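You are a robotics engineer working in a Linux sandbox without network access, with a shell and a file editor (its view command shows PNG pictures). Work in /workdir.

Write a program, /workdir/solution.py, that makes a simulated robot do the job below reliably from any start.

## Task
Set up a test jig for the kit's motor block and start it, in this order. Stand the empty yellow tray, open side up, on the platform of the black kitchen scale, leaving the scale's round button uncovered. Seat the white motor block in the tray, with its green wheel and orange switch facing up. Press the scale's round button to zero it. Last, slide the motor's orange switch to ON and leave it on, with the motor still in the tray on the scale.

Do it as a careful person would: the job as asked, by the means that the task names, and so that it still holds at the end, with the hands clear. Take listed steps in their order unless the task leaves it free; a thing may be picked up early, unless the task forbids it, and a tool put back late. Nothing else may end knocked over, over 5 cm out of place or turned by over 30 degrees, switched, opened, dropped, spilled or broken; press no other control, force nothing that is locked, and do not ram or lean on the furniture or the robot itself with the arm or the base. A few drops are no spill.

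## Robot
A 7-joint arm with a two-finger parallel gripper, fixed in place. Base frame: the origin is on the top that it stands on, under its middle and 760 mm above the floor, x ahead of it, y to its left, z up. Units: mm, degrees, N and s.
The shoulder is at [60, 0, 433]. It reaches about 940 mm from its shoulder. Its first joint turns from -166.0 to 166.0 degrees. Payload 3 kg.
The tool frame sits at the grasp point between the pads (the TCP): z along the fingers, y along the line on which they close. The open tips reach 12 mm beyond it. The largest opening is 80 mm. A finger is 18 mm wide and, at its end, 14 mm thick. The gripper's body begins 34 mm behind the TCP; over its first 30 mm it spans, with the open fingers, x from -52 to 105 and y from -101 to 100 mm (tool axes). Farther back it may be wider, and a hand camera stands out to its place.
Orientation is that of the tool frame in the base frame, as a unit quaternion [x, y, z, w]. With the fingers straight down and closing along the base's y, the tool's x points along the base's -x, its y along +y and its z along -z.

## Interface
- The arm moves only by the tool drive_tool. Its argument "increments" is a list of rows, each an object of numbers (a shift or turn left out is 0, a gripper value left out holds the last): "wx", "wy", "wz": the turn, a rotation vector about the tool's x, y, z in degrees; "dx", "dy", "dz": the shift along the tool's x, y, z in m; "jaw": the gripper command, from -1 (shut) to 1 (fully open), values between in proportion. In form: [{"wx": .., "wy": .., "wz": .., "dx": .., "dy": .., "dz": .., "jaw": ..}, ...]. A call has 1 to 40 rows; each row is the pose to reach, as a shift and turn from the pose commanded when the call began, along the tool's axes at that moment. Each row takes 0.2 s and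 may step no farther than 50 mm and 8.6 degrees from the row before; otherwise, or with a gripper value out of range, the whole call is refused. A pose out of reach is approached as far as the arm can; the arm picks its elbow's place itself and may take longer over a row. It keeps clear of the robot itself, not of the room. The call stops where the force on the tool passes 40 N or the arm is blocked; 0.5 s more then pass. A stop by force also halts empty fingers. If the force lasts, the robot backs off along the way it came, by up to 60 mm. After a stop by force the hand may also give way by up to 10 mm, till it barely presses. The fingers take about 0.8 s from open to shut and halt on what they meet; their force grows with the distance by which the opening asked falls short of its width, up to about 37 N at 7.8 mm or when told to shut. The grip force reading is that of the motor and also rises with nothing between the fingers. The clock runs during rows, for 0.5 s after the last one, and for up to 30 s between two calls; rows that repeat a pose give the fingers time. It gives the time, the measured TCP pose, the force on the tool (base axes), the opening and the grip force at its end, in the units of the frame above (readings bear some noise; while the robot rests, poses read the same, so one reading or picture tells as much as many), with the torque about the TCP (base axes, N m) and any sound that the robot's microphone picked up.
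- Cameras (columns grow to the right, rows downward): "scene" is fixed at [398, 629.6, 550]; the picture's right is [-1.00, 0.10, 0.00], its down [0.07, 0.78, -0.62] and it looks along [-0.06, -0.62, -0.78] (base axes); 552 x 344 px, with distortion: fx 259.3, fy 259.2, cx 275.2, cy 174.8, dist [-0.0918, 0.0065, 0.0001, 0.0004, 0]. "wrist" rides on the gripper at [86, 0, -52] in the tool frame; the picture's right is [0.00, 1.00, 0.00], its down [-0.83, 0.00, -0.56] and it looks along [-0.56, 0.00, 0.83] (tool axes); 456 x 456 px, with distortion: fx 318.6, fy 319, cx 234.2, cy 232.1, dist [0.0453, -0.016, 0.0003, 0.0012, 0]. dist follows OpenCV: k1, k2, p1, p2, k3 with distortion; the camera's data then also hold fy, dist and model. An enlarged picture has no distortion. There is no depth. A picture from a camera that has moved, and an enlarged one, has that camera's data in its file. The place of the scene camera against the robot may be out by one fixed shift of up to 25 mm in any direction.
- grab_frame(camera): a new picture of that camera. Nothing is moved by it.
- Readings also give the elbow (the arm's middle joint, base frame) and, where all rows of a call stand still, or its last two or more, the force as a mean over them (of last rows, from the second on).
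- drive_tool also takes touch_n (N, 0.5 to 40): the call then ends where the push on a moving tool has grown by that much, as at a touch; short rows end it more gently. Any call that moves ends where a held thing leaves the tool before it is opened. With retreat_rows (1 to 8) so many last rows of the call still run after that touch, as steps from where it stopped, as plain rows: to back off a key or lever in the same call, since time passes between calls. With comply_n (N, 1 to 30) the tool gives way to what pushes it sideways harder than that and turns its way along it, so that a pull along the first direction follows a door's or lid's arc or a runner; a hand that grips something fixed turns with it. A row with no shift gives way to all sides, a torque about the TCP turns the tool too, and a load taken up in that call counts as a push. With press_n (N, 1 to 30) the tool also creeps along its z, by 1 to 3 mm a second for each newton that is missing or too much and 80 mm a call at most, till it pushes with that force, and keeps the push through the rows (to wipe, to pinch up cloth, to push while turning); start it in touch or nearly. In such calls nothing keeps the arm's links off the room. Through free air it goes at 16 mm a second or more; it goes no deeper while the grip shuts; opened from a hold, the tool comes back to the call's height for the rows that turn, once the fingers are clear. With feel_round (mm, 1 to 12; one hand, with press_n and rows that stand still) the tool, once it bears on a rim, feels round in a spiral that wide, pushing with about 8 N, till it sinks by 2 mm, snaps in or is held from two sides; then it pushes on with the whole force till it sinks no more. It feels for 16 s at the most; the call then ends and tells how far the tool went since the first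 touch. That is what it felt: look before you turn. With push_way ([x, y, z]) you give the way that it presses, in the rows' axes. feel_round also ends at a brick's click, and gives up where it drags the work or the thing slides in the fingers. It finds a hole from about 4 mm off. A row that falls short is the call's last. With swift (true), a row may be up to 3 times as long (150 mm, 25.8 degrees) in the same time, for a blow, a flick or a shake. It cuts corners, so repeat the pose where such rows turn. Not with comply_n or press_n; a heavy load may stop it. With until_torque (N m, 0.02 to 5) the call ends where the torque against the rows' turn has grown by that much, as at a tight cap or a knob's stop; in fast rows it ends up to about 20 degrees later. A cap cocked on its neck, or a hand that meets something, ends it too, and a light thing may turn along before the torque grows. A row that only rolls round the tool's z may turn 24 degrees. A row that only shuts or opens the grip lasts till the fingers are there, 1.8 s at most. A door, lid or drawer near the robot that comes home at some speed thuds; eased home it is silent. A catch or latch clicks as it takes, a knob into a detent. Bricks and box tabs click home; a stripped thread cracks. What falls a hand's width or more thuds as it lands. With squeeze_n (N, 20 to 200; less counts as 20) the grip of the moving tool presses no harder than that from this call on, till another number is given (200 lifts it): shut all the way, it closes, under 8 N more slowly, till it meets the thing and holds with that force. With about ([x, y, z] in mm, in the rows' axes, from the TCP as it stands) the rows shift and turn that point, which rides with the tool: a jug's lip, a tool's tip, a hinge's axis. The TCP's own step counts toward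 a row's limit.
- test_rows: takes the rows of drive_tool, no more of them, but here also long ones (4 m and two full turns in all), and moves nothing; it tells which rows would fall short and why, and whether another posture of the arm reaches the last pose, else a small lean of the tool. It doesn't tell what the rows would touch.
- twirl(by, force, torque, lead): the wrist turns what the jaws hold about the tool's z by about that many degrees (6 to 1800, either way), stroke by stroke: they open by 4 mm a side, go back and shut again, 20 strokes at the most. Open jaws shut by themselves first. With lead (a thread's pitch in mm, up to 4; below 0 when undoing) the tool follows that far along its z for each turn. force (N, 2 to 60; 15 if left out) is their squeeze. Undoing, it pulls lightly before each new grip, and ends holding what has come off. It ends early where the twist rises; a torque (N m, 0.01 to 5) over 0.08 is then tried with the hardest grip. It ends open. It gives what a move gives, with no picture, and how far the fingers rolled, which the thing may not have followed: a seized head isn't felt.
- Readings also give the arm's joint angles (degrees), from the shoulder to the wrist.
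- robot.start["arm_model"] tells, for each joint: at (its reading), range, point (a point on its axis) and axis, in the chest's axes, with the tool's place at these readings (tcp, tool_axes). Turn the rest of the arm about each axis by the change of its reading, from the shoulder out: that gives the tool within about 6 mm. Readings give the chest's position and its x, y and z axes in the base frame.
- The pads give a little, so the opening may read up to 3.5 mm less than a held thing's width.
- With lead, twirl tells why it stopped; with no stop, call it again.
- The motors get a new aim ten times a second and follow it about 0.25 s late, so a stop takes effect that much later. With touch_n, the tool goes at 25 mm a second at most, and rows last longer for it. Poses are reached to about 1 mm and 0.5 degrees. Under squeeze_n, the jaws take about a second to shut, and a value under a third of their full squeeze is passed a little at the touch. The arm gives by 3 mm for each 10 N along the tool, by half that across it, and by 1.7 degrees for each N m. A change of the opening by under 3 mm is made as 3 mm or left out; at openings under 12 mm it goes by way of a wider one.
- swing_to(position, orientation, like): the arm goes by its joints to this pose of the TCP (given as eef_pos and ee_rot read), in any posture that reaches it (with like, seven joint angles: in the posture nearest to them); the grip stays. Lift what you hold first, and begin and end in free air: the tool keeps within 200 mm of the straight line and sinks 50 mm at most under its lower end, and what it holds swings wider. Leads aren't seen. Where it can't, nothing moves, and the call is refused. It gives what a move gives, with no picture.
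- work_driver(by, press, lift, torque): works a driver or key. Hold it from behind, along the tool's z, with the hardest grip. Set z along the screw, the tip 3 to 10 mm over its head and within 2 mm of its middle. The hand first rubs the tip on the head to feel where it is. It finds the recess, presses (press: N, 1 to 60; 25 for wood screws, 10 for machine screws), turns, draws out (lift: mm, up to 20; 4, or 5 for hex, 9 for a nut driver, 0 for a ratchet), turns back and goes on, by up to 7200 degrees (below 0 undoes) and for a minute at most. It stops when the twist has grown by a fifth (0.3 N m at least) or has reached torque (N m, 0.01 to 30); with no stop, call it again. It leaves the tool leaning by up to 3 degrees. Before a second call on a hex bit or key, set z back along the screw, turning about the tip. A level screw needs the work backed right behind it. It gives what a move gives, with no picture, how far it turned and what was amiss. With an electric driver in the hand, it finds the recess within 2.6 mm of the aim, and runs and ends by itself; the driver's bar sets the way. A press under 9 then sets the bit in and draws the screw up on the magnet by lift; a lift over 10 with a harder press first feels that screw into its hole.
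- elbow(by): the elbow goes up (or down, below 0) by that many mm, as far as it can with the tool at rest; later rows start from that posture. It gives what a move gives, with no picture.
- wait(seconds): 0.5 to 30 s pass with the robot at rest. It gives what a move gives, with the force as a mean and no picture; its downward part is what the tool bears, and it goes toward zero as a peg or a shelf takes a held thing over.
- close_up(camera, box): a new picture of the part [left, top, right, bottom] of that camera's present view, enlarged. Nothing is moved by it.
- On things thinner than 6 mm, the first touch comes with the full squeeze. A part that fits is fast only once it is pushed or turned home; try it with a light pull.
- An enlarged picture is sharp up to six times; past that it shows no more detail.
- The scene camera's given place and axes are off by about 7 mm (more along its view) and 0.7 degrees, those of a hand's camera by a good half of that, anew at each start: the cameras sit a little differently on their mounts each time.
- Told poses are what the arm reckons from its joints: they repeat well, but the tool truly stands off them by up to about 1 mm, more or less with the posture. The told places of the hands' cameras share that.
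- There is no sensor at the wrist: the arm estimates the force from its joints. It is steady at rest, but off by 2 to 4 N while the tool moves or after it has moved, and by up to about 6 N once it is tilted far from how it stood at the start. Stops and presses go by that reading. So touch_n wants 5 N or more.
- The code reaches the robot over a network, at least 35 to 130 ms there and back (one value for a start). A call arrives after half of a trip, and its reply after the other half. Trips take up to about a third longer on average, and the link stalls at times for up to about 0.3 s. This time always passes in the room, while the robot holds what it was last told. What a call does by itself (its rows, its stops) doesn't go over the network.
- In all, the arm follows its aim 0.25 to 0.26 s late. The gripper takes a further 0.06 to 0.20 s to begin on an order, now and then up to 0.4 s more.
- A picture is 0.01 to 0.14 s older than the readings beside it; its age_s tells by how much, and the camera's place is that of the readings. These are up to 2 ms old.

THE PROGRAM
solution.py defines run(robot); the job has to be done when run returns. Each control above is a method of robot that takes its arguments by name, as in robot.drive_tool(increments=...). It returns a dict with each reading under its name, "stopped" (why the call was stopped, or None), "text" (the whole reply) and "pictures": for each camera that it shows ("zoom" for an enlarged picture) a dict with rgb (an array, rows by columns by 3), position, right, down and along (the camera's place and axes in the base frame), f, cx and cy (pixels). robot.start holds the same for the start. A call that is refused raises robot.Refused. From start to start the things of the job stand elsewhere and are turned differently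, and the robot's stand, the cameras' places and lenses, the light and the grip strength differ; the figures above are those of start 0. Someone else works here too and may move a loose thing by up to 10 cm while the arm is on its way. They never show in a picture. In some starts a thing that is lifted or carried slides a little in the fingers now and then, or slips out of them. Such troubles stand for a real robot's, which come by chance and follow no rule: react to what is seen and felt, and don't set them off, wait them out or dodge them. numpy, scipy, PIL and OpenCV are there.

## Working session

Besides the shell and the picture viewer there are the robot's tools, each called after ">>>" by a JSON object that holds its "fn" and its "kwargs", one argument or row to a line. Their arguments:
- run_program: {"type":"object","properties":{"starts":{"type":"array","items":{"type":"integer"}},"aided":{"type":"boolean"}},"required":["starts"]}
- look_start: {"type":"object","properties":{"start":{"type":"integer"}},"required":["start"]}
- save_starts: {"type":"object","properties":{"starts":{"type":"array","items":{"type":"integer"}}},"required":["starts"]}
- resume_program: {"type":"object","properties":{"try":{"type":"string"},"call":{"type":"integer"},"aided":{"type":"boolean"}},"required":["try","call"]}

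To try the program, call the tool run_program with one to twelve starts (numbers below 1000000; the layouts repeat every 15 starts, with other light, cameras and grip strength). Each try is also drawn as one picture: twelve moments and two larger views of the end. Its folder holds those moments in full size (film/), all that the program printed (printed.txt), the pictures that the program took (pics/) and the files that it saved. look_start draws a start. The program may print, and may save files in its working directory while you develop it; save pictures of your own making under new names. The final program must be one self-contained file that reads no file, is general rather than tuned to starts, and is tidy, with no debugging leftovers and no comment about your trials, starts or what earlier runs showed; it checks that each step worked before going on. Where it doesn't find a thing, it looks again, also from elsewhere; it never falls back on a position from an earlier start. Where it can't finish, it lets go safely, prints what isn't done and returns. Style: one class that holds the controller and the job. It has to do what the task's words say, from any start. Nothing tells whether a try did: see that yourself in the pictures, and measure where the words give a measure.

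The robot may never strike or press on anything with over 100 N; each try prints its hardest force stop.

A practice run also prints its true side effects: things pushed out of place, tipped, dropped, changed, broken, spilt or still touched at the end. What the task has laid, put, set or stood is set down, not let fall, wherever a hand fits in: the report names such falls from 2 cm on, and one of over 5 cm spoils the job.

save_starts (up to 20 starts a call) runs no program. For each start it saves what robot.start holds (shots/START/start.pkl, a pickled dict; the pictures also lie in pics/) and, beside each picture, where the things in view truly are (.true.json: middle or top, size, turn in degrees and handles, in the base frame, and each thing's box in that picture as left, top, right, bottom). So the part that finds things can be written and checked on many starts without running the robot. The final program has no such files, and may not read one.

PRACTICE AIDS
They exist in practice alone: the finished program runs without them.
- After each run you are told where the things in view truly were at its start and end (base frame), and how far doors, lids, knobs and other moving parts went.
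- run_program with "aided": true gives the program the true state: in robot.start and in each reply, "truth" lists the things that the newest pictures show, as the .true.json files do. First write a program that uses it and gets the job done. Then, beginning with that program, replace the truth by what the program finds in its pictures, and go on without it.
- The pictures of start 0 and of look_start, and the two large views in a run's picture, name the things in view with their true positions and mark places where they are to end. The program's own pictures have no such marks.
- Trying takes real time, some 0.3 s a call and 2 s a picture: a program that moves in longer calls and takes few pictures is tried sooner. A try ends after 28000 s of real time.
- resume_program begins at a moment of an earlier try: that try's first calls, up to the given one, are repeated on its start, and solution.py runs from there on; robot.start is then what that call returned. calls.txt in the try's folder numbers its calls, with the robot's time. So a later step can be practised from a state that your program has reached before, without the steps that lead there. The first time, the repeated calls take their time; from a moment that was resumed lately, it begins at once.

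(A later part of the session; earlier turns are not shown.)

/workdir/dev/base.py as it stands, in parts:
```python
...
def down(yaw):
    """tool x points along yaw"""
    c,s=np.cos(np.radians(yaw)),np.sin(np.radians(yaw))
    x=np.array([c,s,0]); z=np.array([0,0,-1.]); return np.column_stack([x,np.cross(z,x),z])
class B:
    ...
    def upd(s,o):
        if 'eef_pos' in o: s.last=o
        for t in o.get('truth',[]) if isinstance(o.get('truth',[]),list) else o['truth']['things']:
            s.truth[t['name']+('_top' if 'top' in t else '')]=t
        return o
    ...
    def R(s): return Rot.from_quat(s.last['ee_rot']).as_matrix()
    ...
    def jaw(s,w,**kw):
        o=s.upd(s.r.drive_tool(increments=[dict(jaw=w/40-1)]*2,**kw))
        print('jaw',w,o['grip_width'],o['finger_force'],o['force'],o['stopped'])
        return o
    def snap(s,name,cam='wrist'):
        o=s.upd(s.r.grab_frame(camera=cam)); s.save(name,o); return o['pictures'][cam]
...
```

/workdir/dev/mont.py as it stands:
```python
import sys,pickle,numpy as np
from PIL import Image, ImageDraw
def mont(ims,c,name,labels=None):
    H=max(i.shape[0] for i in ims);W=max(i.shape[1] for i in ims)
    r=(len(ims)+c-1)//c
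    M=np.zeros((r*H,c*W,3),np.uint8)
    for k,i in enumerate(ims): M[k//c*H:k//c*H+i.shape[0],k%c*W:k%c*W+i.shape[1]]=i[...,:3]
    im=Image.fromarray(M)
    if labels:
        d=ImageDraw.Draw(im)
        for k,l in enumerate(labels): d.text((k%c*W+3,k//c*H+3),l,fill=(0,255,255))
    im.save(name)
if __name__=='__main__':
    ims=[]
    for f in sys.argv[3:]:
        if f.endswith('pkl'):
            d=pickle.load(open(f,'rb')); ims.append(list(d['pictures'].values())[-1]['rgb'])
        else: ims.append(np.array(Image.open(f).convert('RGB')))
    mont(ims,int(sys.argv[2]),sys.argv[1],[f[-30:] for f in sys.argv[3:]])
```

View /tmp/a.png

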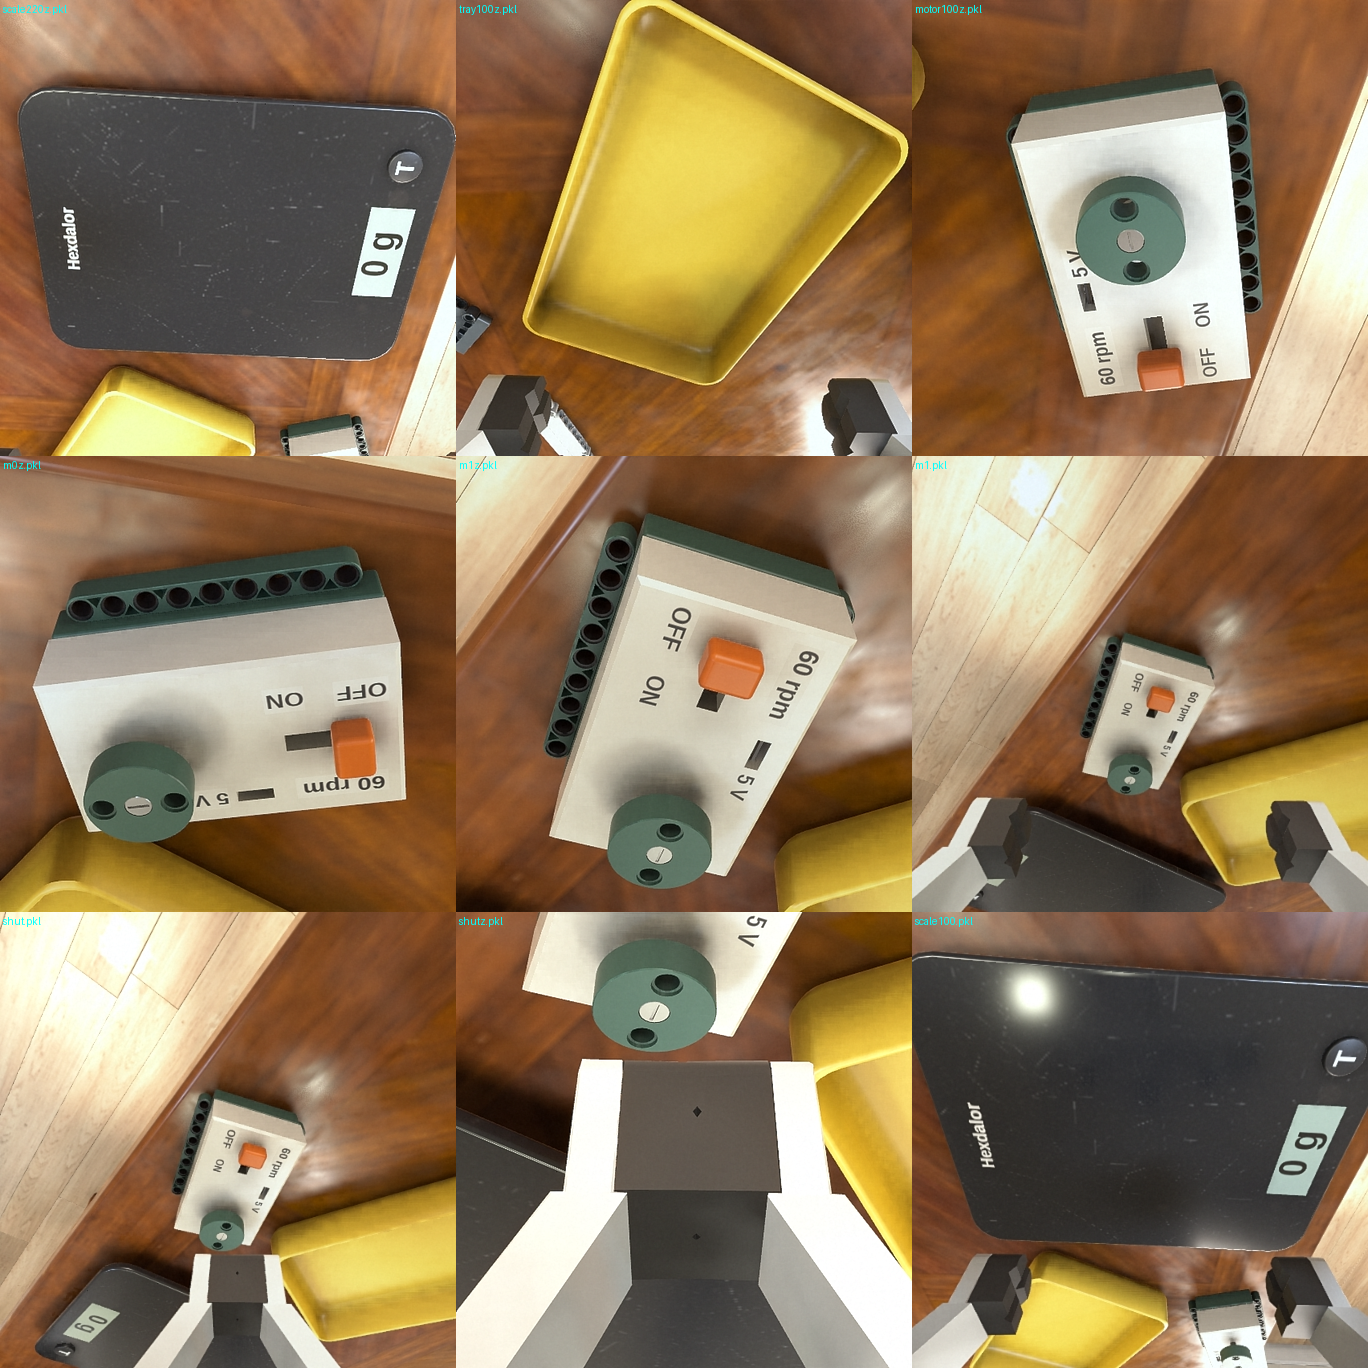

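View /workdir/runs/003_start1/film.png

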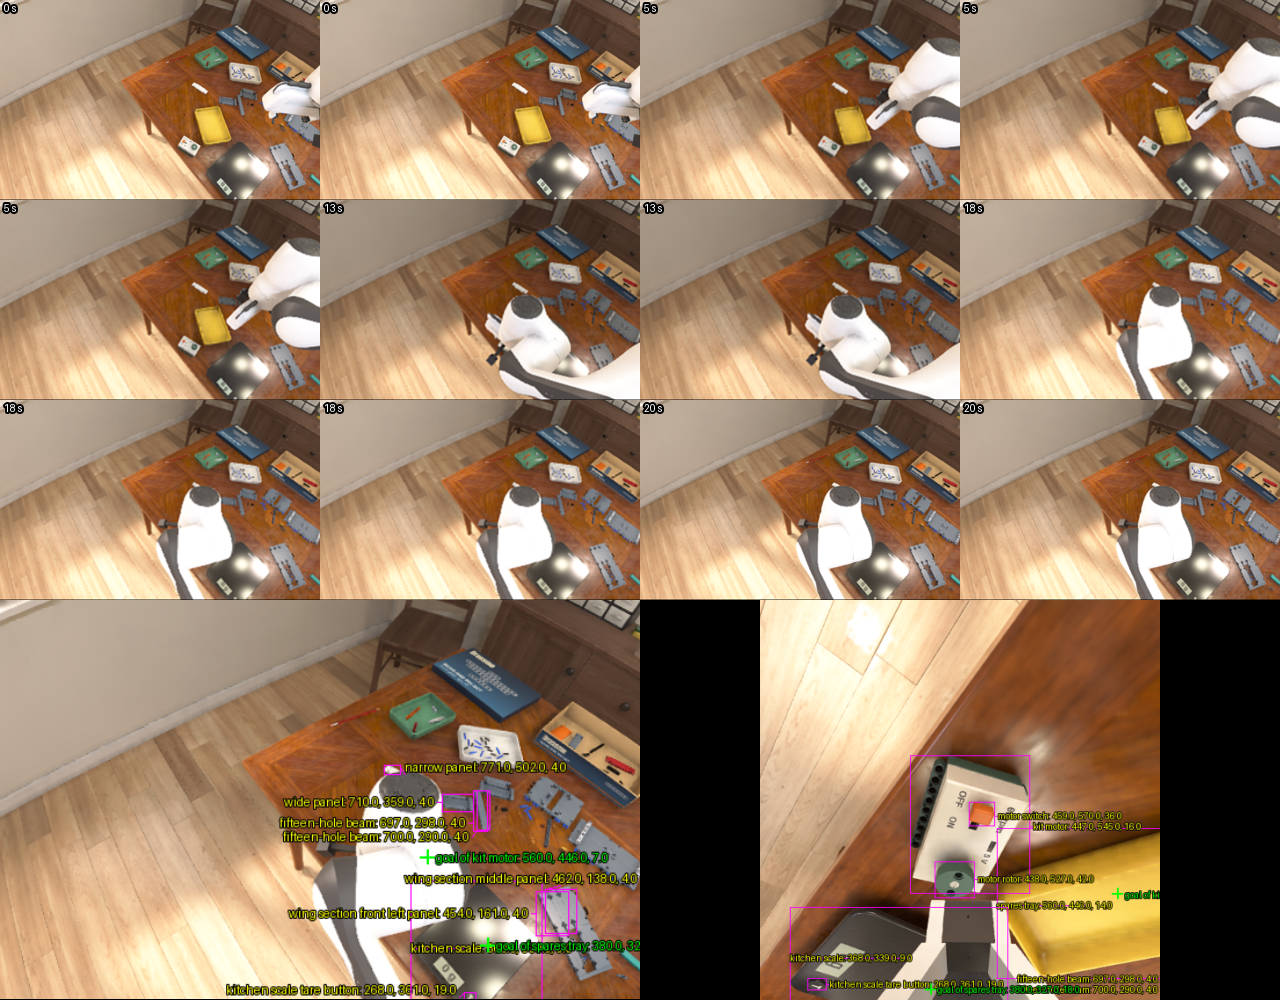

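```bash
cd /workdir; cat >> dev/base.py <<'EOF'
def hv(a): return np.array([np.cos(np.radians(a)),np.sin(np.radians(a)),0.])
def azi(p): return np.degrees(np.arctan2(p[1],p[0]-60))
def wrap(a,lo=-180): return (a-lo)%360+lo
UP=np.array([0,0,1.])
def split(p,R):
    z=R[:,2]; ax=np.cross(-UP,z); s=np.linalg.norm(ax)
    t=ax/s*np.degrees(np.arctan2(s,-z[2])) if s>1e-9 else np.zeros(3)
    R0=Rot.from_rotvec(-t,degrees=True).as_matrix()@R
    yaw=np.degrees(np.arctan2(R0[1,0],R0[0,0]))
    return t,azi(p)+180+wrap(yaw-azi(p)-180,-135)
def go(s,p,R,step=40,turn=7.5,jaw=None,hold=0,**kw):
    p=np.asarray(p,float); p0,R0=s.p,s.R
    t0,y0=split(p0,R0); t1,y1=split(p,R)
    n=max(1,int(np.ceil(max(np.linalg.norm(p-p0)/step,np.hypot(np.linalg.norm(t1-t0),y1-y0)/turn))))
    path=[]
    for k in range(1,n+1):
        f=k/n
        path.append((p0+(p-p0)*f,Rot.from_rotvec(t0+(t1-t0)*f,degrees=True).as_matrix()@down(y0+(y1-y0)*f)))
    path+=[path[-1]]*hold
    for i in range(0,len(path),40):
        rows=[]
        for pp,RR in path[i:i+40]:
            r=dict(zip(('dx','dy','dz','wx','wy','wz'),map(float,list(s.R.T@(pp-s.p)/1000)+list(Rot.from_matrix(s.R.T@RR).as_rotvec(degrees=True)))))
            if jaw is not None: r['jaw']=jaw/40-1
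            rows.append(r)
        o=s.upd(s.r.drive_tool(increments=rows,**kw))
        print('go',np.round(p,1),'->',o['eef_pos'],'ang %.1f'%np.degrees(Rot.from_matrix(s.R.T@R).magnitude()),'F',o['force'],'M',o['moment'],'w',o['grip_width'],o['finger_force'],'q',o['joint angles'],o['stopped'],[k+':'+str(o[k]) for k in o if 'sound' in k or 'hear' in k])
        if o['stopped']: print(o['text']); break
    return o
B.go=go
def tell(s,*names):
    for n in names: print('   T',{k:v for k,v in s.truth[n].items() if k in('name','centre','yaw','tilt','now','foot_top_z')})
B.tell=tell
def psi(p,yaw): return wrap(yaw-azi(p)-180,-135)
EOF
cat > dev/ex2.py <<'EOF'
def run(robot):
    b=B(robot); T=b.truth
    sc=T['kitchen scale pan_top']; goal=np.array(sc['top']); sy=sc['yaw']
    tr=T['spares tray']; c=np.array(tr['centre']); c[2]=0
    opts=[]
    for side in (1,-1):
        for flip in (0,180):
            for end in (0,180):
                g=c+side*57*hv(tr['yaw']+90); g2=goal+side*57*hv(sy+end+90)
                y1=tr['yaw']+flip; y2=sy+end+flip
                opts.append((max(abs(psi(g,y1)-30),abs(psi(g2,y2)-30)),side,g,g2,y1,y2))
    _,side,g,g2,y1,y2=min(opts,key=lambda o:o[0])
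    b.go(g+UP*90,down(y1),jaw=40)
    b.snap('t0')
    b.go(g+UP*22,down(y1),step=15,touch_n=8)
    b.jaw(0)
    b.snap('t1'); b.tell('spares tray')
    b.go(g+UP*55,down(y1),step=10)
    b.snap('t2'); b.tell('spares tray')
    b.go(g2+UP*37,down(y2),step=25,turn=6)
    b.snap('t3'); b.tell('spares tray')
    b.go(g2+UP*19,down(y2),step=3,touch_n=6)
    b.snap('t4'); b.tell('spares tray')
    b.jaw(30)
    b.go(g2+UP*130,down(y2),step=20)
    b.snap('t5'); b.tell('spares tray')
    mo=T['kit motor']; c=np.array(mo['centre']); c[2]=0
    opts=[]
    for flip in (0,180):
        for end in (0,180):
            y1=mo['yaw']+flip; y2=sy+end+flip
            opts.append((max(abs(psi(c,y1)-30),abs(psi(goal,y2)-30)),y1,y2))
    _,y1,y2=min(opts)
    b.go(c+UP*110,down(y1),jaw=80)
    b.go(c+UP*25,down(y1),step=15,touch_n=8)
    b.snap('m0')
    b.jaw(0)
    b.snap('m1'); b.tell('kit motor')
    b.go(c+UP*85,down(y1),step=10)
    b.snap('m2'); b.tell('kit motor')
    b.go(goal+UP*67,down(y2),step=25,turn=6)
    b.snap('m3'); b.tell('kit motor')
    b.go(goal+UP*23,down(y2),step=4,touch_n=6)
    b.snap('m4'); b.tell('kit motor','spares tray')
    b.jaw(60)
    b.go(goal+UP*140,down(y2),step=20)
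    b.snap('m5'); b.tell('kit motor','spares tray')
    bt=np.array(T['kitchen scale tare button']['centre']); bt[2]=0
    yb=sy-45
    b.go(bt+UP*130,down(yb),jaw=0)
    b.snap('b0'); b.snap('b0s','scene')
    b.go(bt+UP*42,down(yb),step=20)
    b.snap('b1')
    b.go(bt+UP*27,down(yb),step=1.5,touch_n=8)
    b.snap('b2'); b.tell('kitchen scale tare button')
    b.go(bt+UP*130,down(yb),step=20)
    b.snap('b3'); b.tell('kitchen scale tare button')
    b.go(goal+UP*140,down(y2))
    b.snap('s0'); b.tell('kit motor','motor switch')
    mo=T['kit motor']; u=hv(mo['yaw']); c=np.array(mo['centre']); c[2]=0
    top=mo['foot_top_z'][1]
    ys=min((mo['yaw'],mo['yaw']+180),key=lambda y:abs(psi(c,y)-30))
    p0=c-u*(33+9+4)+UP*(top+2+12)
    b.go(p0+UP*30,down(ys)); b.go(p0,down(ys),step=8,touch_n=8)
    for k in range(1,8):
        b.go(p0+u*3*k,down(ys),step=1.5,hold=2)
        b.snap(f's{k}'); b.tell('kit motor','motor switch','spares tray')
    print(b.last['text'])
    b.go(p0+u*15+UP*100,down(ys),step=10)
    b.snap('s9'); b.tell('kit motor','motor switch','spares tray')
    print(robot.wait(seconds=1)['text'])
EOF
cat dev/base.py dev/ex2.py > solution.py
```

```text
(no output)
```

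>>> {"fn": "run_program", "kwargs": {
  "starts": [1],
  "aided": true
}}

```text
start 1: the program ran to its end; ended at 61 s after 58 calls; force stops 0; side effects: none; picture: runs/004_start1/film.png
truly, at the start (base frame, mm): spares tray middle [560.0, 446.0, 14.0], turned -163.0 degrees; kitchen scale pan top [380.0, 327.0, 18.0], turned -135.0 degrees; kit motor middle [447.0, 545.0, 16.0], turned -116.0 degrees; spares tray top [560.0, 446.0, 4.0], turned -163.0 degrees; kitchen scale tare button middle [268.0, 361.0, 19.0], slid to -0.0 (shut 0.0, open 2.0); motor switch middle [459.0, 570.0, 36.0], slid to 0.0 (shut 0.0, open 12.0); kitchen scale middle [368.0, 339.0, 9.0], turned -135.0 degrees; motor rotor middle [438.0, 527.0, 42.0], turned to -0.0 degrees (shut 0.0, open 360.0); wing section front left panel middle [454.0, 161.0, 4.0], turned -160.0 degrees; wing section middle panel middle [462.0, 138.0, 4.0], turned -160.0 degrees; wing section front right panel middle [371.0, 131.0, 4.0], turned -160.0 degrees; wing section back left panel middle [473.0, 108.0, 4.0], turned -160.0 degrees; wing section slot beam middle [377.0, 116.0, 4.0], turned -160.0 degrees; wing section long pin middle [377.0, 116.0, 4.0], turned -70.0 degrees; wing section long pin middle [362.0, 110.0, 4.0], turned -70.0 degrees; fifteen-hole beam middle [697.0, 298.0, 4.0], turned -175.0 degrees
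truly, at the end (base frame, mm): spares tray middle [380.0, 329.0, 32.0], turned -135.0 degrees; kit motor middle [376.0, 324.0, 38.0], turned -135.0 degrees; spares tray top [380.0, 329.0, 22.0], turned -135.0 degrees; kitchen scale tare button middle [268.0, 361.0, 19.0], slid to -0.0 (shut 0.0, open 2.0); motor switch middle [388.0, 335.0, 58.0], slid to 12.0 (shut 0.0, open 12.0); motor rotor middle [362.0, 310.0, 64.0], turned to 2843.0 degrees (shut 0.0, open 360.0); kitchen scale middle [368.0, 339.0, 9.0], turned -135.0 degrees; wing section front left panel middle [454.0, 161.0, 4.0], turned -160.0 degrees; wing section front right panel middle [371.0, 131.0, 4.0], turned -160.0 degrees; wing section back left panel middle [473.0, 108.0, 4.0], turned -160.0 degrees; wing section back right panel middle [391.0, 78.0, 4.0], turned -160.0 degrees; wing section end beam middle [337.0, 84.0, 4.0], turned -70.0 degrees; fifteen-hole beam middle [697.0, 298.0, 4.0], turned -175.0 degrees; fifteen-hole beam middle [700.0, 290.0, 4.0], turned -175.0 degrees; wide panel middle [710.0, 359.0, 4.0], turned -90.0 degrees; eleven-hole beam middle [655.0, 129.0, 4.0], turned 161.0 degrees
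truly, parts that move: kitchen scale tare button slides from 0 (shut) to 2 (open) mm: -0 at the start, -0 to 1.5 on the way, -0 at the end; motor switch slides from 0 (shut) to 12 (open) mm: 0 at the start, 0 to 12 on the way, 12 at the end; motor rotor turns from 0 (shut) to 360 (open) degrees: -0 at the start, -0 to 2843 on the way, 2843 at the end
otor', 'centre': [379.0, 326.0, 38.0], 'yaw': -135.0, 'tilt': 0, 'foot_top_z': [22.0, 54.0]}
   T {'name': 'motor switch', 'centre': [393.0, 340.0, 58.0], 'now': 8.4}
   T {'name': 'spares tray', 'centre': [380.0, 329.0, 32.0], 'yaw': -135.0, 'tilt': 0, 'foot_top_z': [18.0, 46.0]}
go [399.8 346.8  68. ] -> [399.7, 346.8, 68.3] ang 0.2 F [0.0, 2.0, 0.0] M [-0.2, 0.12, -0.05] w 0.0 16.9 q [37.5, 36.3, 5.1, 134.0, -16.8, 10.1, 12.9] None []
   T {'name': 'kit motor', 'centre': [379.0, 326.0, 38.0], 'yaw': -135.0, 'tilt': 0, 'foot_top_z': [22.0, 54.0]}
   T {'name': 'motor switch', 'centre': [390.0, 337.0, 58.0], 'now': 12.0}
   T {'name': 'spares tray', 'centre': [380.0, 329.0, 32.0], 'yaw': -135.0, 'tilt': 0, 'foot_top_z': [18.0, 46.0]}
go [397.7 344.7  68. ] -> [398.3, 344.3, 67.8] ang 0.4 F [1.0, 0.5, 0.3] M [-0.07, 0.25, -0.11] w 0.0 17.0 q [37.5, 36.2, 5.1, 134.3, -16.6, 10.6, 13.1] None []
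   T {'name': 'kit motor', 'centre': [377.0, 324.0, 38.0], 'yaw': -135.0, 'tilt': 0, 'foot_top_z': [22.0, 54.0]}
   T {'name': 'motor switch', 'centre': [388.0, 335.0, 58.0], 'now': 12.0}
   T {'name': 'spares tray', 'centre': [380.0, 329.0, 32.0], 'yaw': -135.0, 'tilt': 0, 'foot_top_z': [18.0, 46.0]}
t: 57.1
eef_pos: [398.3, 344.3, 67.8]
ee_rot: [-0.382, 0.924, -0.001, -0.003]
force: [1.0, 0.5, 0.3]
mean force: [1.03, 0.95, 0.17]
moment: [-0.07, 0.25, -0.11]
grip_width: 0.0
finger_force: 17.0
joint angles: [37.5, 36.2, 5.1, 134.3, -16.6, 10.6, 13.1]
elbow: [256.0, 159.9, 639.9]
joints allow a turn about the tool's z of: [160.0, -260.0]
chest position: [-0.1, -0.0, 433.1]
chest axes: [[1.0, 0.0, 0.0], [0.0, 1.0, 0.0], [0.0, 0.0, 1.0]]
go [401.9 348.9 168. ] -> [402.0, 348.4, 168.1] ang 0.3 F [0.5, 1.2, 0.0] M [-0.27, 0.24, -0.16] w 0.0 17.0 q [31.7, 20.2, 12.2, 138.7, -11.2, 22.1, 8.7] None []
   T {'name': 'kit motor', 'centre': [376.0, 324.0, 38.0], 'yaw': -135.0, 'tilt': 0, 'foot_top_z': [22.0, 54.0]}
   T {'name': 'motor switch', 'centre': [388.0, 335.0, 58.0], 'now': 12.0}
   T {'name': 'spares tray', 'centre': [380.0, 329.0, 32.0], 'yaw': -135.0, 'tilt': 0, 'foot_top_z': [18.0, 46.0]}
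t: 61.5
eef_pos: [402.1, 348.5, 168.0]
ee_rot: [-0.382, 0.924, -0.001, -0.002]
force: [0.5, 0.9, 0.1]
mean force: [0.53, 1.15, 0.01]
moment: [-0.22, 0.25, -0.16]
grip_width: 0.0
finger_force: 17.4
joint angles: [31.8, 20.3, 12.2, 138.6, -11.2, 22.1, 8.7]
elbow: [207.9, 111.9, 702.1]
chest position: [-0.1, -0.0, 433.1]
chest axes: [[1.0, 0.0, 0.0], [0.0, 1.0, 0.0], [0.0, 0.0, 1.0]]
```

```bash
cd /workdir/runs/004_start1; cut -c1-230 printed.txt | head -75; python3 /workdir/dev/mont.py /tmp/a.png 4 t0.pkl t1.pkl t2.pkl t4.pkl t5.pkl m0.pkl m2.pkl m4.pkl m5.pkl b0.pkl b1.pkl b2.pkl b3.pkl s0.pkl s1.pkl s9.pkl
```

```text
go [576.7 391.5  90. ] -> [577.1, 391.1, 90.1] ang 0.3 F [0.1, -0.5, 1.1] M [-0.05, 0.13, -0.1] w 39.9 0.1 q [35.3, 48.2, 1.9, 100.5, -3.0, 31.5, 22.1] None []
go [576.7 391.5  22. ] -> [576.9, 392.0, 22.1] ang 0.4 F [1.0, 0.9, 1.3] M [-0.12, 0.28, -0.18] w 39.9 0.1 q [35.2, 57.6, 2.0, 95.2, -3.0, 27.0, 22.0] None []
jaw 0 2.9 22.1 [1.5, 1.1, 1.4] None
   T {'name': 'spares tray', 'centre': [559.0, 448.0, 14.0], 'yaw': -163.0, 'tilt': 0, 'foot_top_z': [0.0, 28.0]}
go [576.7 391.5  55. ] -> [576.0, 391.2, 55.0] ang 0.2 F [-0.1, 0.1, -2.7] M [0.06, 0.03, -0.21] w 2.9 21.7 q [35.1, 52.8, 2.0, 98.4, -3.0, 28.7, 22.1] None []
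   T {'name': 'spares tray', 'centre': [559.0, 447.0, 47.0], 'yaw': -163.0, 'tilt': 0, 'foot_top_z': [33.0, 61.0]}
go [420.3 286.7  55. ] -> [420.2, 286.5, 55.6] ang 0.4 F [1.0, 0.3, -1.8] M [-0.16, 0.23, -0.06] w 2.9 22.4 q [33.5, 36.8, 2.2, 137.6, -15.5, 6.0, 5.7] None []
   T {'name': 'spares tray', 'centre': [379.0, 327.0, 47.0], 'yaw': -135.0, 'tilt': 0, 'foot_top_z': [32.0, 62.0]}
go [420.3 286.7  37. ] -> [420.7, 287.0, 40.2] ang 0.1 F [0.0, 0.9, 1.3] M [-0.09, 0.03, -0.11] w 2.9 22.2 q [33.5, 39.6, 2.0, 136.2, -15.5, 4.2, 5.6] stopped in row 7: the force on the tool changed by as much as was asked; the co
t: 12.6
eef_pos: [420.7, 287.0, 40.2]
ee_rot: [-0.382, 0.924, 0.001, 0.0]
force: [0.0, 0.9, 1.3]
moment: [-0.09, 0.03, -0.11]
grip_width: 2.9
finger_force: 22.2
joint angles: [33.5, 39.6, 2.0, 136.2, -15.5, 4.2, 5.6]
elbow: [279.2, 149.1, 623.9]
joints allow a turn about the tool's z of: [180.0, -250.0]
chest position: [-0.1, -0.0, 433.1]
chest axes: [[1.0, 0.0, 0.0], [0.0, 1.0, 0.0], [0.0, 0.0, 1.0]]
stopped in row 7: the force on the tool changed by as much as was asked; the commanded pose now lies on the row's line, as far along as the tool got
   T {'name': 'spares tray', 'centre': [379.0, 328.0, 32.0], 'yaw': -135.0, 'tilt': 0, 'foot_top_z': [18.0, 46.0]}
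jaw 30 29.8 0.1 [0.3, 0.5, 1.1] None
go [420.3 286.7 148. ] -> [419.9, 286.8, 147.8] ang 0.1 F [0.4, 0.6, -1.6] M [0.07, 0.18, -0.09] w 29.8 0.1 q [26.9, 20.6, 9.6, 143.6, -11.6, 16.3, 2.0] None []
   T {'name': 'spares tray', 'centre': [379.0, 328.0, 32.0], 'yaw': -135.0, 'tilt': 0, 'foot_top_z': [18.0, 46.0]}
go [447. 545. 110.] -> [445.8, 545.7, 109.7] ang 0.4 F [-1.6, -0.9, 0.9] M [0.02, -0.05, -0.06] w 80.0 0.0 q [43.0, 49.3, 12.7, 95.9, -16.7, 36.7, 0.8] None []
go [447. 545.  25.] -> [446.8, 544.8, 25.0] ang 0.3 F [0.7, 0.5, 2.5] M [-0.12, 0.11, 0.0] w 80.0 0.1 q [44.4, 60.6, 10.8, 89.6, -18.0, 31.4, 1.0] None []
jaw 0 47.9 22.0 [0.6, 1.2, 1.7] None
   T {'name': 'kit motor', 'centre': [447.0, 545.0, 16.0], 'yaw': -116.0, 'tilt': 0, 'foot_top_z': [0.0, 32.0]}
go [447. 545.  85.] -> [447.3, 545.5, 85.4] ang 0.4 F [0.5, 1.3, -1.9] M [-0.1, 0.11, -0.13] w 47.9 21.8 q [43.1, 52.6, 12.4, 94.0, -16.9, 35.6, 0.5] None []
   T {'name': 'kit motor', 'centre': [447.0, 545.0, 76.0], 'yaw': -116.0, 'tilt': 1, 'foot_top_z': [60.0, 93.0]}
go [380. 327.  85.] -> [379.3, 327.1, 84.2] ang 0.1 F [-0.6, 0.9, -0.4] M [-0.15, 0.09, -0.09] w 47.9 21.8 q [37.9, 31.6, 4.6, 140.3, -16.8, 8.5, 13.5] None []
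   T {'name': 'kit motor', 'centre': [379.0, 327.0, 75.0], 'yaw': -135.0, 'tilt': 0, 'foot_top_z': [59.0, 91.0]}
go [380. 327.  41.] -> [379.7, 326.8, 47.0] ang 0.1 F [0.6, 0.6, 2.2] M [-0.06, 0.09, -0.19] w 47.9 22.1 q [40.0, 38.2, 2.2, 137.4, -17.5, 4.6, 14.2] stopped in row 11: the force on the tool changed by as much as was asked; the co
t: 31.1
eef_pos: [379.7, 326.8, 47.0]
ee_rot: [-0.383, 0.924, 0.0, 0.001]
force: [0.6, 0.6, 2.2]
moment: [-0.06, 0.09, -0.19]
grip_width: 47.9
finger_force: 22.1
joint angles: [40.0, 38.2, 2.2, 137.4, -17.5, 4.6, 14.2]
elbow: [257.1, 169.9, 630.2]
joints allow a turn about the tool's z of: [170.0, -260.0]
chest position: [-0.1, -0.0, 433.1]
chest axes: [[1.0, 0.0, 0.0], [0.0, 1.0, 0.0], [0.0, 0.0, 1.0]]
stopped in row 11: the force on the tool changed by as much as was asked; the commanded pose now lies on the row's line, as far along as the tool got
   T {'name': 'kit motor', 'centre': [380.0, 327.0, 38.0], 'yaw': -135.0, 'tilt': 0, 'foot_top_z': [22.0, 54.0]}
   T {'name': 'spares tray', 'centre': [380.0, 329.0, 32.0], 'yaw': -135.0, 'tilt': 0, 'foot_top_z': [18.0, 46.0]}
jaw 60 59.8 0.1 [0.8, 0.9, 1.7] None
go [380. 327. 158.] -> [380.0, 326.4, 158.5] ang 0.1 F [0.4, 1.5, -1.8] M [-0.17, 0.26, -0.06] w 59.8 0.1 q [32.0, 18.6, 11.4, 144.5, -12.0, 17.5, 9.4] None []
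   T {'name': 'kit motor', 'centre': [380.0, 327.0, 38.0], 'yaw': -135.0, 'tilt': 0, 'foot_top_z': [22.0, 54.0]}
   T {'name': 'spares tray', 'centre': [380.0, 329.0, 32.0], 'yaw': -135.0, 'tilt': 0, 'foot_top_z': [18.0, 46.0]}
go [268. 361. 130.] -> [267.2, 362.4, 130.0] ang 0.4 F [2.2, -0.5, -0.1] M [0.06, 0.34, -0.13] w 0.0 17.0 q [57.7, 19.9, 1.7, 150.7, -3.8, 9.4, 63.4] None []
go [268. 361.  42.] -> [268.8, 360.6, 41.3] ang 0.4 F [1.2, 1.3, 2.8] M [-0.11, 0.26, 0.05] w 0.0 17.6 q [59.2, 37.2, -0.1, 144.3, -4.3, -1.4, 63.0] None []
go [268. 361.  27.] -> [268.1, 361.2, 31.4] ang 0.3 F [2.1, 1.8, 2.4] M [-0.01, 0.28, -0.09] w 0.0 17.0 q [59.5, 39.2, -0.2, 143.3, -3.8, -2.4, 63.4] stopped in row 10: the force on the tool changed by as much as was asked; the co
t: 40.4
eef_pos: [268.1, 361.2, 31.4]
ee_rot: [0.002, 1.0, -0.001, 0.0]
force: [2.1, 1.8, 2.4]
moment: [-0.01, 0.28, -0.09]
grip_width: 0.0
finger_force: 17.0
joint angles: [59.5, 39.2, -0.2, 143.3, -3.8, -2.4, 63.4]
elbow: [193.9, 226.9, 625.9]
joints allow a turn about the tool's z of: [110.0, -330.0]
chest position: [-0.1, -0.0, 433.1]
chest axes: [[1.0, 0.0, 0.0], [0.0, 1.0, 0.0], [0.0, 0.0, 1.0]]
heard: click
stopped in row 10: the force on the tool changed by as much as was asked; the commanded pose now lies on the row's line, as far along as the tool got
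   T {'name': 'kitchen scale tare button', 'centre': [268.0, 361.0, 18.0], 'now': 1.5}
go [268. 361. 130.] -> [267.7, 360.2, 129.3] ang 0.3 F [-0.3, 0.6, -0.8] M [0.0, 0.04, -0.17] w 0.0 17.4 q [58.0, 19.9, 1.4, 150.8, -2.9, 9.4, 62.3] None []
   T {'name': 'kitchen scale tare button', 'centre': [268.0, 361.0, 19.0], 'now': -0.0}
go [380. 327. 158.] -> [380.9, 327.9, 158.3] ang 0.5 F [-1.0, 1.2, 0.2] M [-0.2, 0.08, -0.08] w 0.0 17.4 q [31.8, 18.8, 11.6, 144.3, -12.0, 17.4, 8.9] None []
```

View /tmp/a.png

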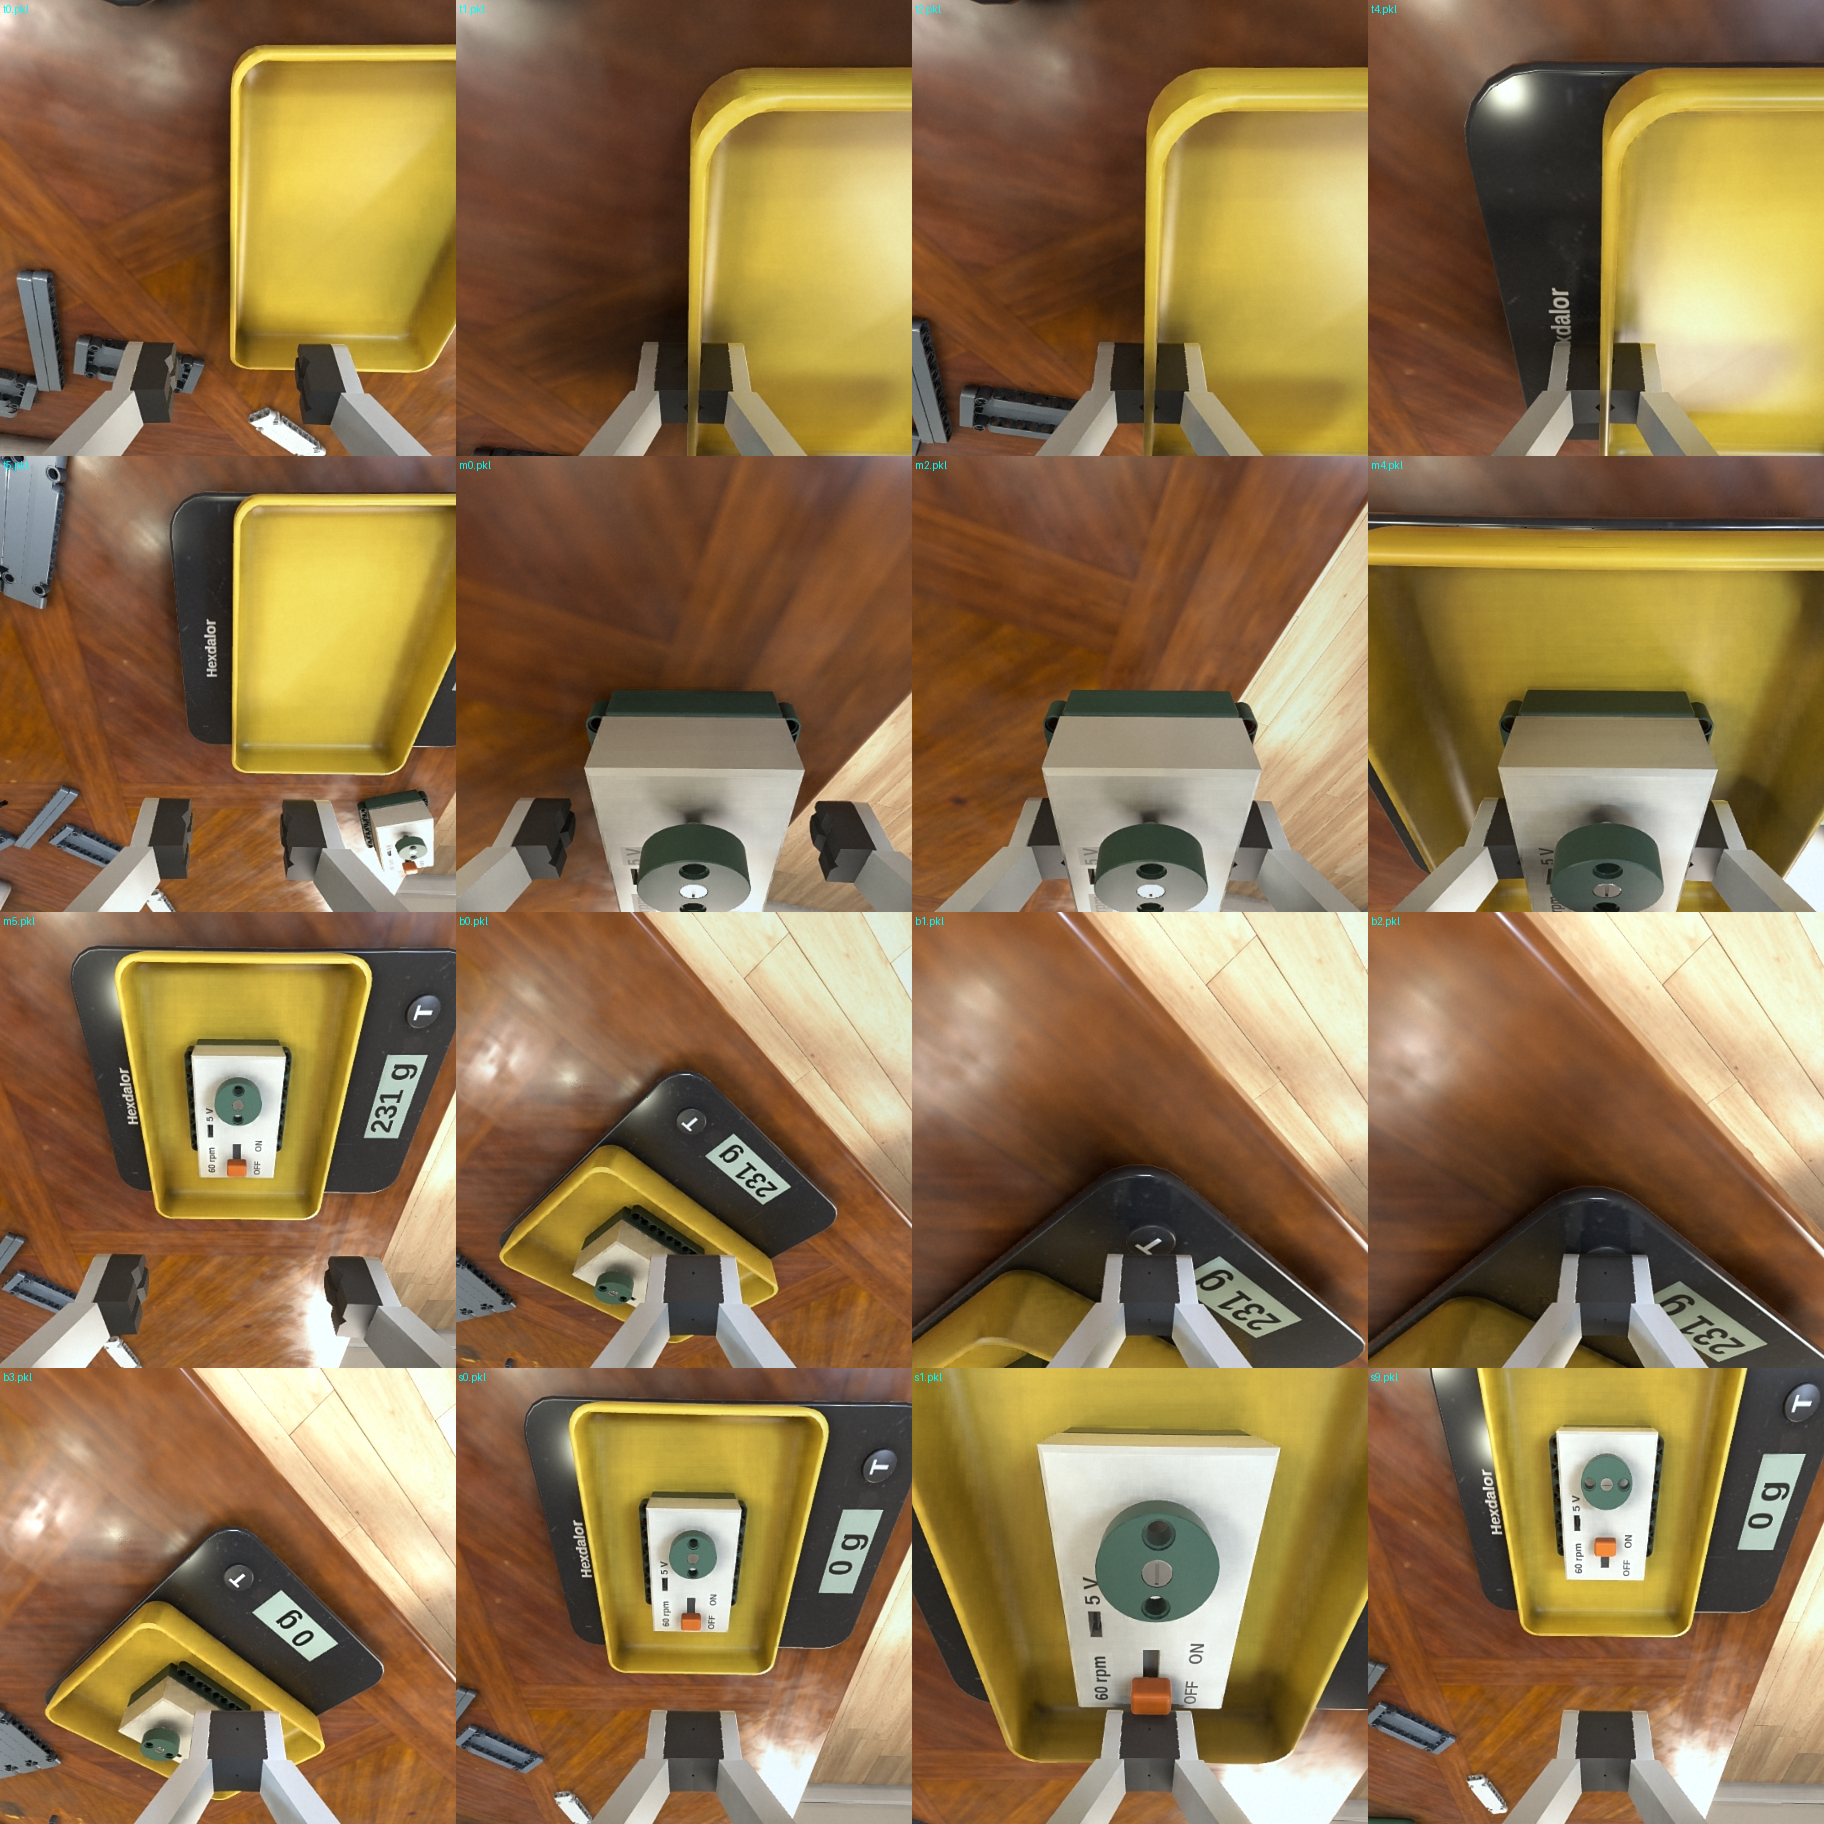

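```bash
cd /workdir/runs/004_start1; cut -c1-170 printed.txt | sed -n 76,104p; python3 -c "
import pickle
d=pickle.load(open('b2.pkl','rb')); print(d.keys()); print(d['text'])"; grep -n -i -E "heard" printed.txt
```

```text
   T {'name': 'kit motor', 'centre': [380.0, 327.0, 38.0], 'yaw': -135.0, 'tilt': 0, 'foot_top_z': [22.0, 54.0]}
   T {'name': 'motor switch', 'centre': [399.0, 347.0, 58.0], 'now': 0.0}
go [412.5 359.5  98. ] -> [412.6, 359.6, 97.8] ang 0.3 F [-0.5, 0.0, -0.3] M [-0.17, 0.08, -0.07] w 0.0 16.8 q [35.6, 32.9, 7.5, 132.5, -15.1, 15.5, 11.8] None []
go [412.5 359.5  68. ] -> [412.4, 359.6, 67.7] ang 0.2 F [0.6, 0.9, 2.6] M [-0.22, 0.06, 0.02] w 0.0 17.4 q [37.1, 37.7, 5.8, 130.6, -16.3, 12.3, 12.4] None []
go [410.4 357.4  68. ] -> [410.6, 357.2, 68.2] ang 0.2 F [-0.2, -0.2, 0.3] M [-0.07, 0.19, -0.05] w 0.0 17.1 q [37.1, 37.4, 5.7, 131.2, -16.4, 12.0, 12.5] None []
   T {'name': 'kit motor', 'centre': [380.0, 327.0, 38.0], 'yaw': -135.0, 'tilt': 0, 'foot_top_z': [22.0, 54.0]}
   T {'name': 'motor switch', 'centre': [399.0, 347.0, 58.0], 'now': 0.0}
   T {'name': 'spares tray', 'centre': [380.0, 329.0, 32.0], 'yaw': -135.0, 'tilt': 0, 'foot_top_z': [18.0, 46.0]}
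go [408.3 355.3  68. ] -> [408.4, 355.2, 68.3] ang 0.4 F [2.3, -0.4, 0.1] M [0.0, 0.47, -0.04] w 0.0 16.9 q [37.3, 37.2, 5.5, 131.8, -16.3, 11.6, 12.9] None []
   T {'name': 'kit motor', 'centre': [379.0, 327.0, 38.0], 'yaw': -135.0, 'tilt': 0, 'foot_top_z': [22.0, 54.0]}
   T {'name': 'motor switch', 'centre': [399.0, 346.0, 58.0], 'now': 0.8}
   T {'name': 'spares tray', 'centre': [380.0, 329.0, 32.0], 'yaw': -135.0, 'tilt': 0, 'foot_top_z': [18.0, 46.0]}
go [406.2 353.2  68. ] -> [405.5, 352.8, 68.1] ang 0.4 F [2.8, 1.8, 0.3] M [-0.11, 0.44, -0.01] w 0.0 17.3 q [37.9, 36.9, 5.0, 132.3, -16.7, 11.7, 13.1] None []
   T {'name': 'kit motor', 'centre': [379.0, 326.0, 38.0], 'yaw': -135.0, 'tilt': 0, 'foot_top_z': [22.0, 54.0]}
   T {'name': 'motor switch', 'centre': [396.0, 343.0, 58.0], 'now': 4.4}
   T {'name': 'spares tray', 'centre': [380.0, 329.0, 32.0], 'yaw': -135.0, 'tilt': 0, 'foot_top_z': [18.0, 46.0]}
go [404. 351.  68.] -> [403.9, 351.0, 67.7] ang 0.4 F [0.7, 0.6, -0.3] M [-0.06, 0.13, -0.08] w 0.0 16.8 q [37.5, 36.8, 5.2, 132.9, -16.5, 10.7, 13.1] None []
   T {'name': 'kit motor', 'centre': [379.0, 326.0, 38.0], 'yaw': -135.0, 'tilt': 0, 'foot_top_z': [22.0, 54.0]}
   T {'name': 'motor switch', 'centre': [394.0, 342.0, 58.0], 'now': 6.4}
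   T {'name': 'spares tray', 'centre': [380.0, 329.0, 32.0], 'yaw': -135.0, 'tilt': 0, 'foot_top_z': [18.0, 46.0]}
go [401.9 348.9  68. ] -> [401.9, 349.7, 67.7] ang 0.6 F [2.5, 0.4, 0.5] M [-0.08, 0.36, -0.08] w 0.0 17.1 q [38.2, 36.6, 4.5, 133.5, -17.0, 9.9, 13.4] None []
   T {'name': 'kit motor', 'centre': [379.0, 326.0, 38.0], 'yaw': -135.0, 'tilt': 0, 'foot_top_z': [22.0, 54.0]}
   T {'name': 'motor switch', 'centre': [393.0, 340.0, 58.0], 'now': 8.4}
   T {'name': 'spares tray', 'centre': [380.0, 329.0, 32.0], 'yaw': -135.0, 'tilt': 0, 'foot_top_z': [18.0, 46.0]}
go [399.8 346.8  68. ] -> [399.7, 346.8, 68.3] ang 0.2 F [0.0, 2.0, 0.0] M [-0.2, 0.12, -0.05] w 0.0 16.9 q [37.5, 36.3, 5.1, 134.0, -16.8, 10.1, 12.9] None []
   T {'name': 'kit motor', 'centre': [379.0, 326.0, 38.0], 'yaw': -135.0, 'tilt': 0, 'foot_top_z': [22.0, 54.0]}
   T {'name': 'motor switch', 'centre': [390.0, 337.0, 58.0], 'now': 12.0}
   T {'name': 'spares tray', 'centre': [380.0, 329.0, 32.0], 'yaw': -135.0, 'tilt': 0, 'foot_top_z': [18.0, 46.0]}
go [397.7 344.7  68. ] -> [398.3, 344.3, 67.8] ang 0.4 F [1.0, 0.5, 0.3] M [-0.07, 0.25, -0.11] w 0.0 17.0 q [37.5, 36.2, 5.1, 134.3, -16.6, 10.6, 13.1] None []
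dict_keys(['stopped', 'text', 'taken', 'truth', 'pictures', 'pose', 'alltruth'])
taken
57:go [268. 361.  27.] -> [268.1, 361.2, 31.4] ang 0.3 F [2.1, 1.8, 2.4] M [-0.01, 0.28, -0.09] w 0.0 17.0 q [59.5, 39.2, -0.2, 143.3, -3.8, -2.4, 63.4] stopped in row 10: the force on the tool changed by as much as was asked; the commanded pose now lies on the row's line, as far along as the tool got ['heard:click']
70:heard: click
```

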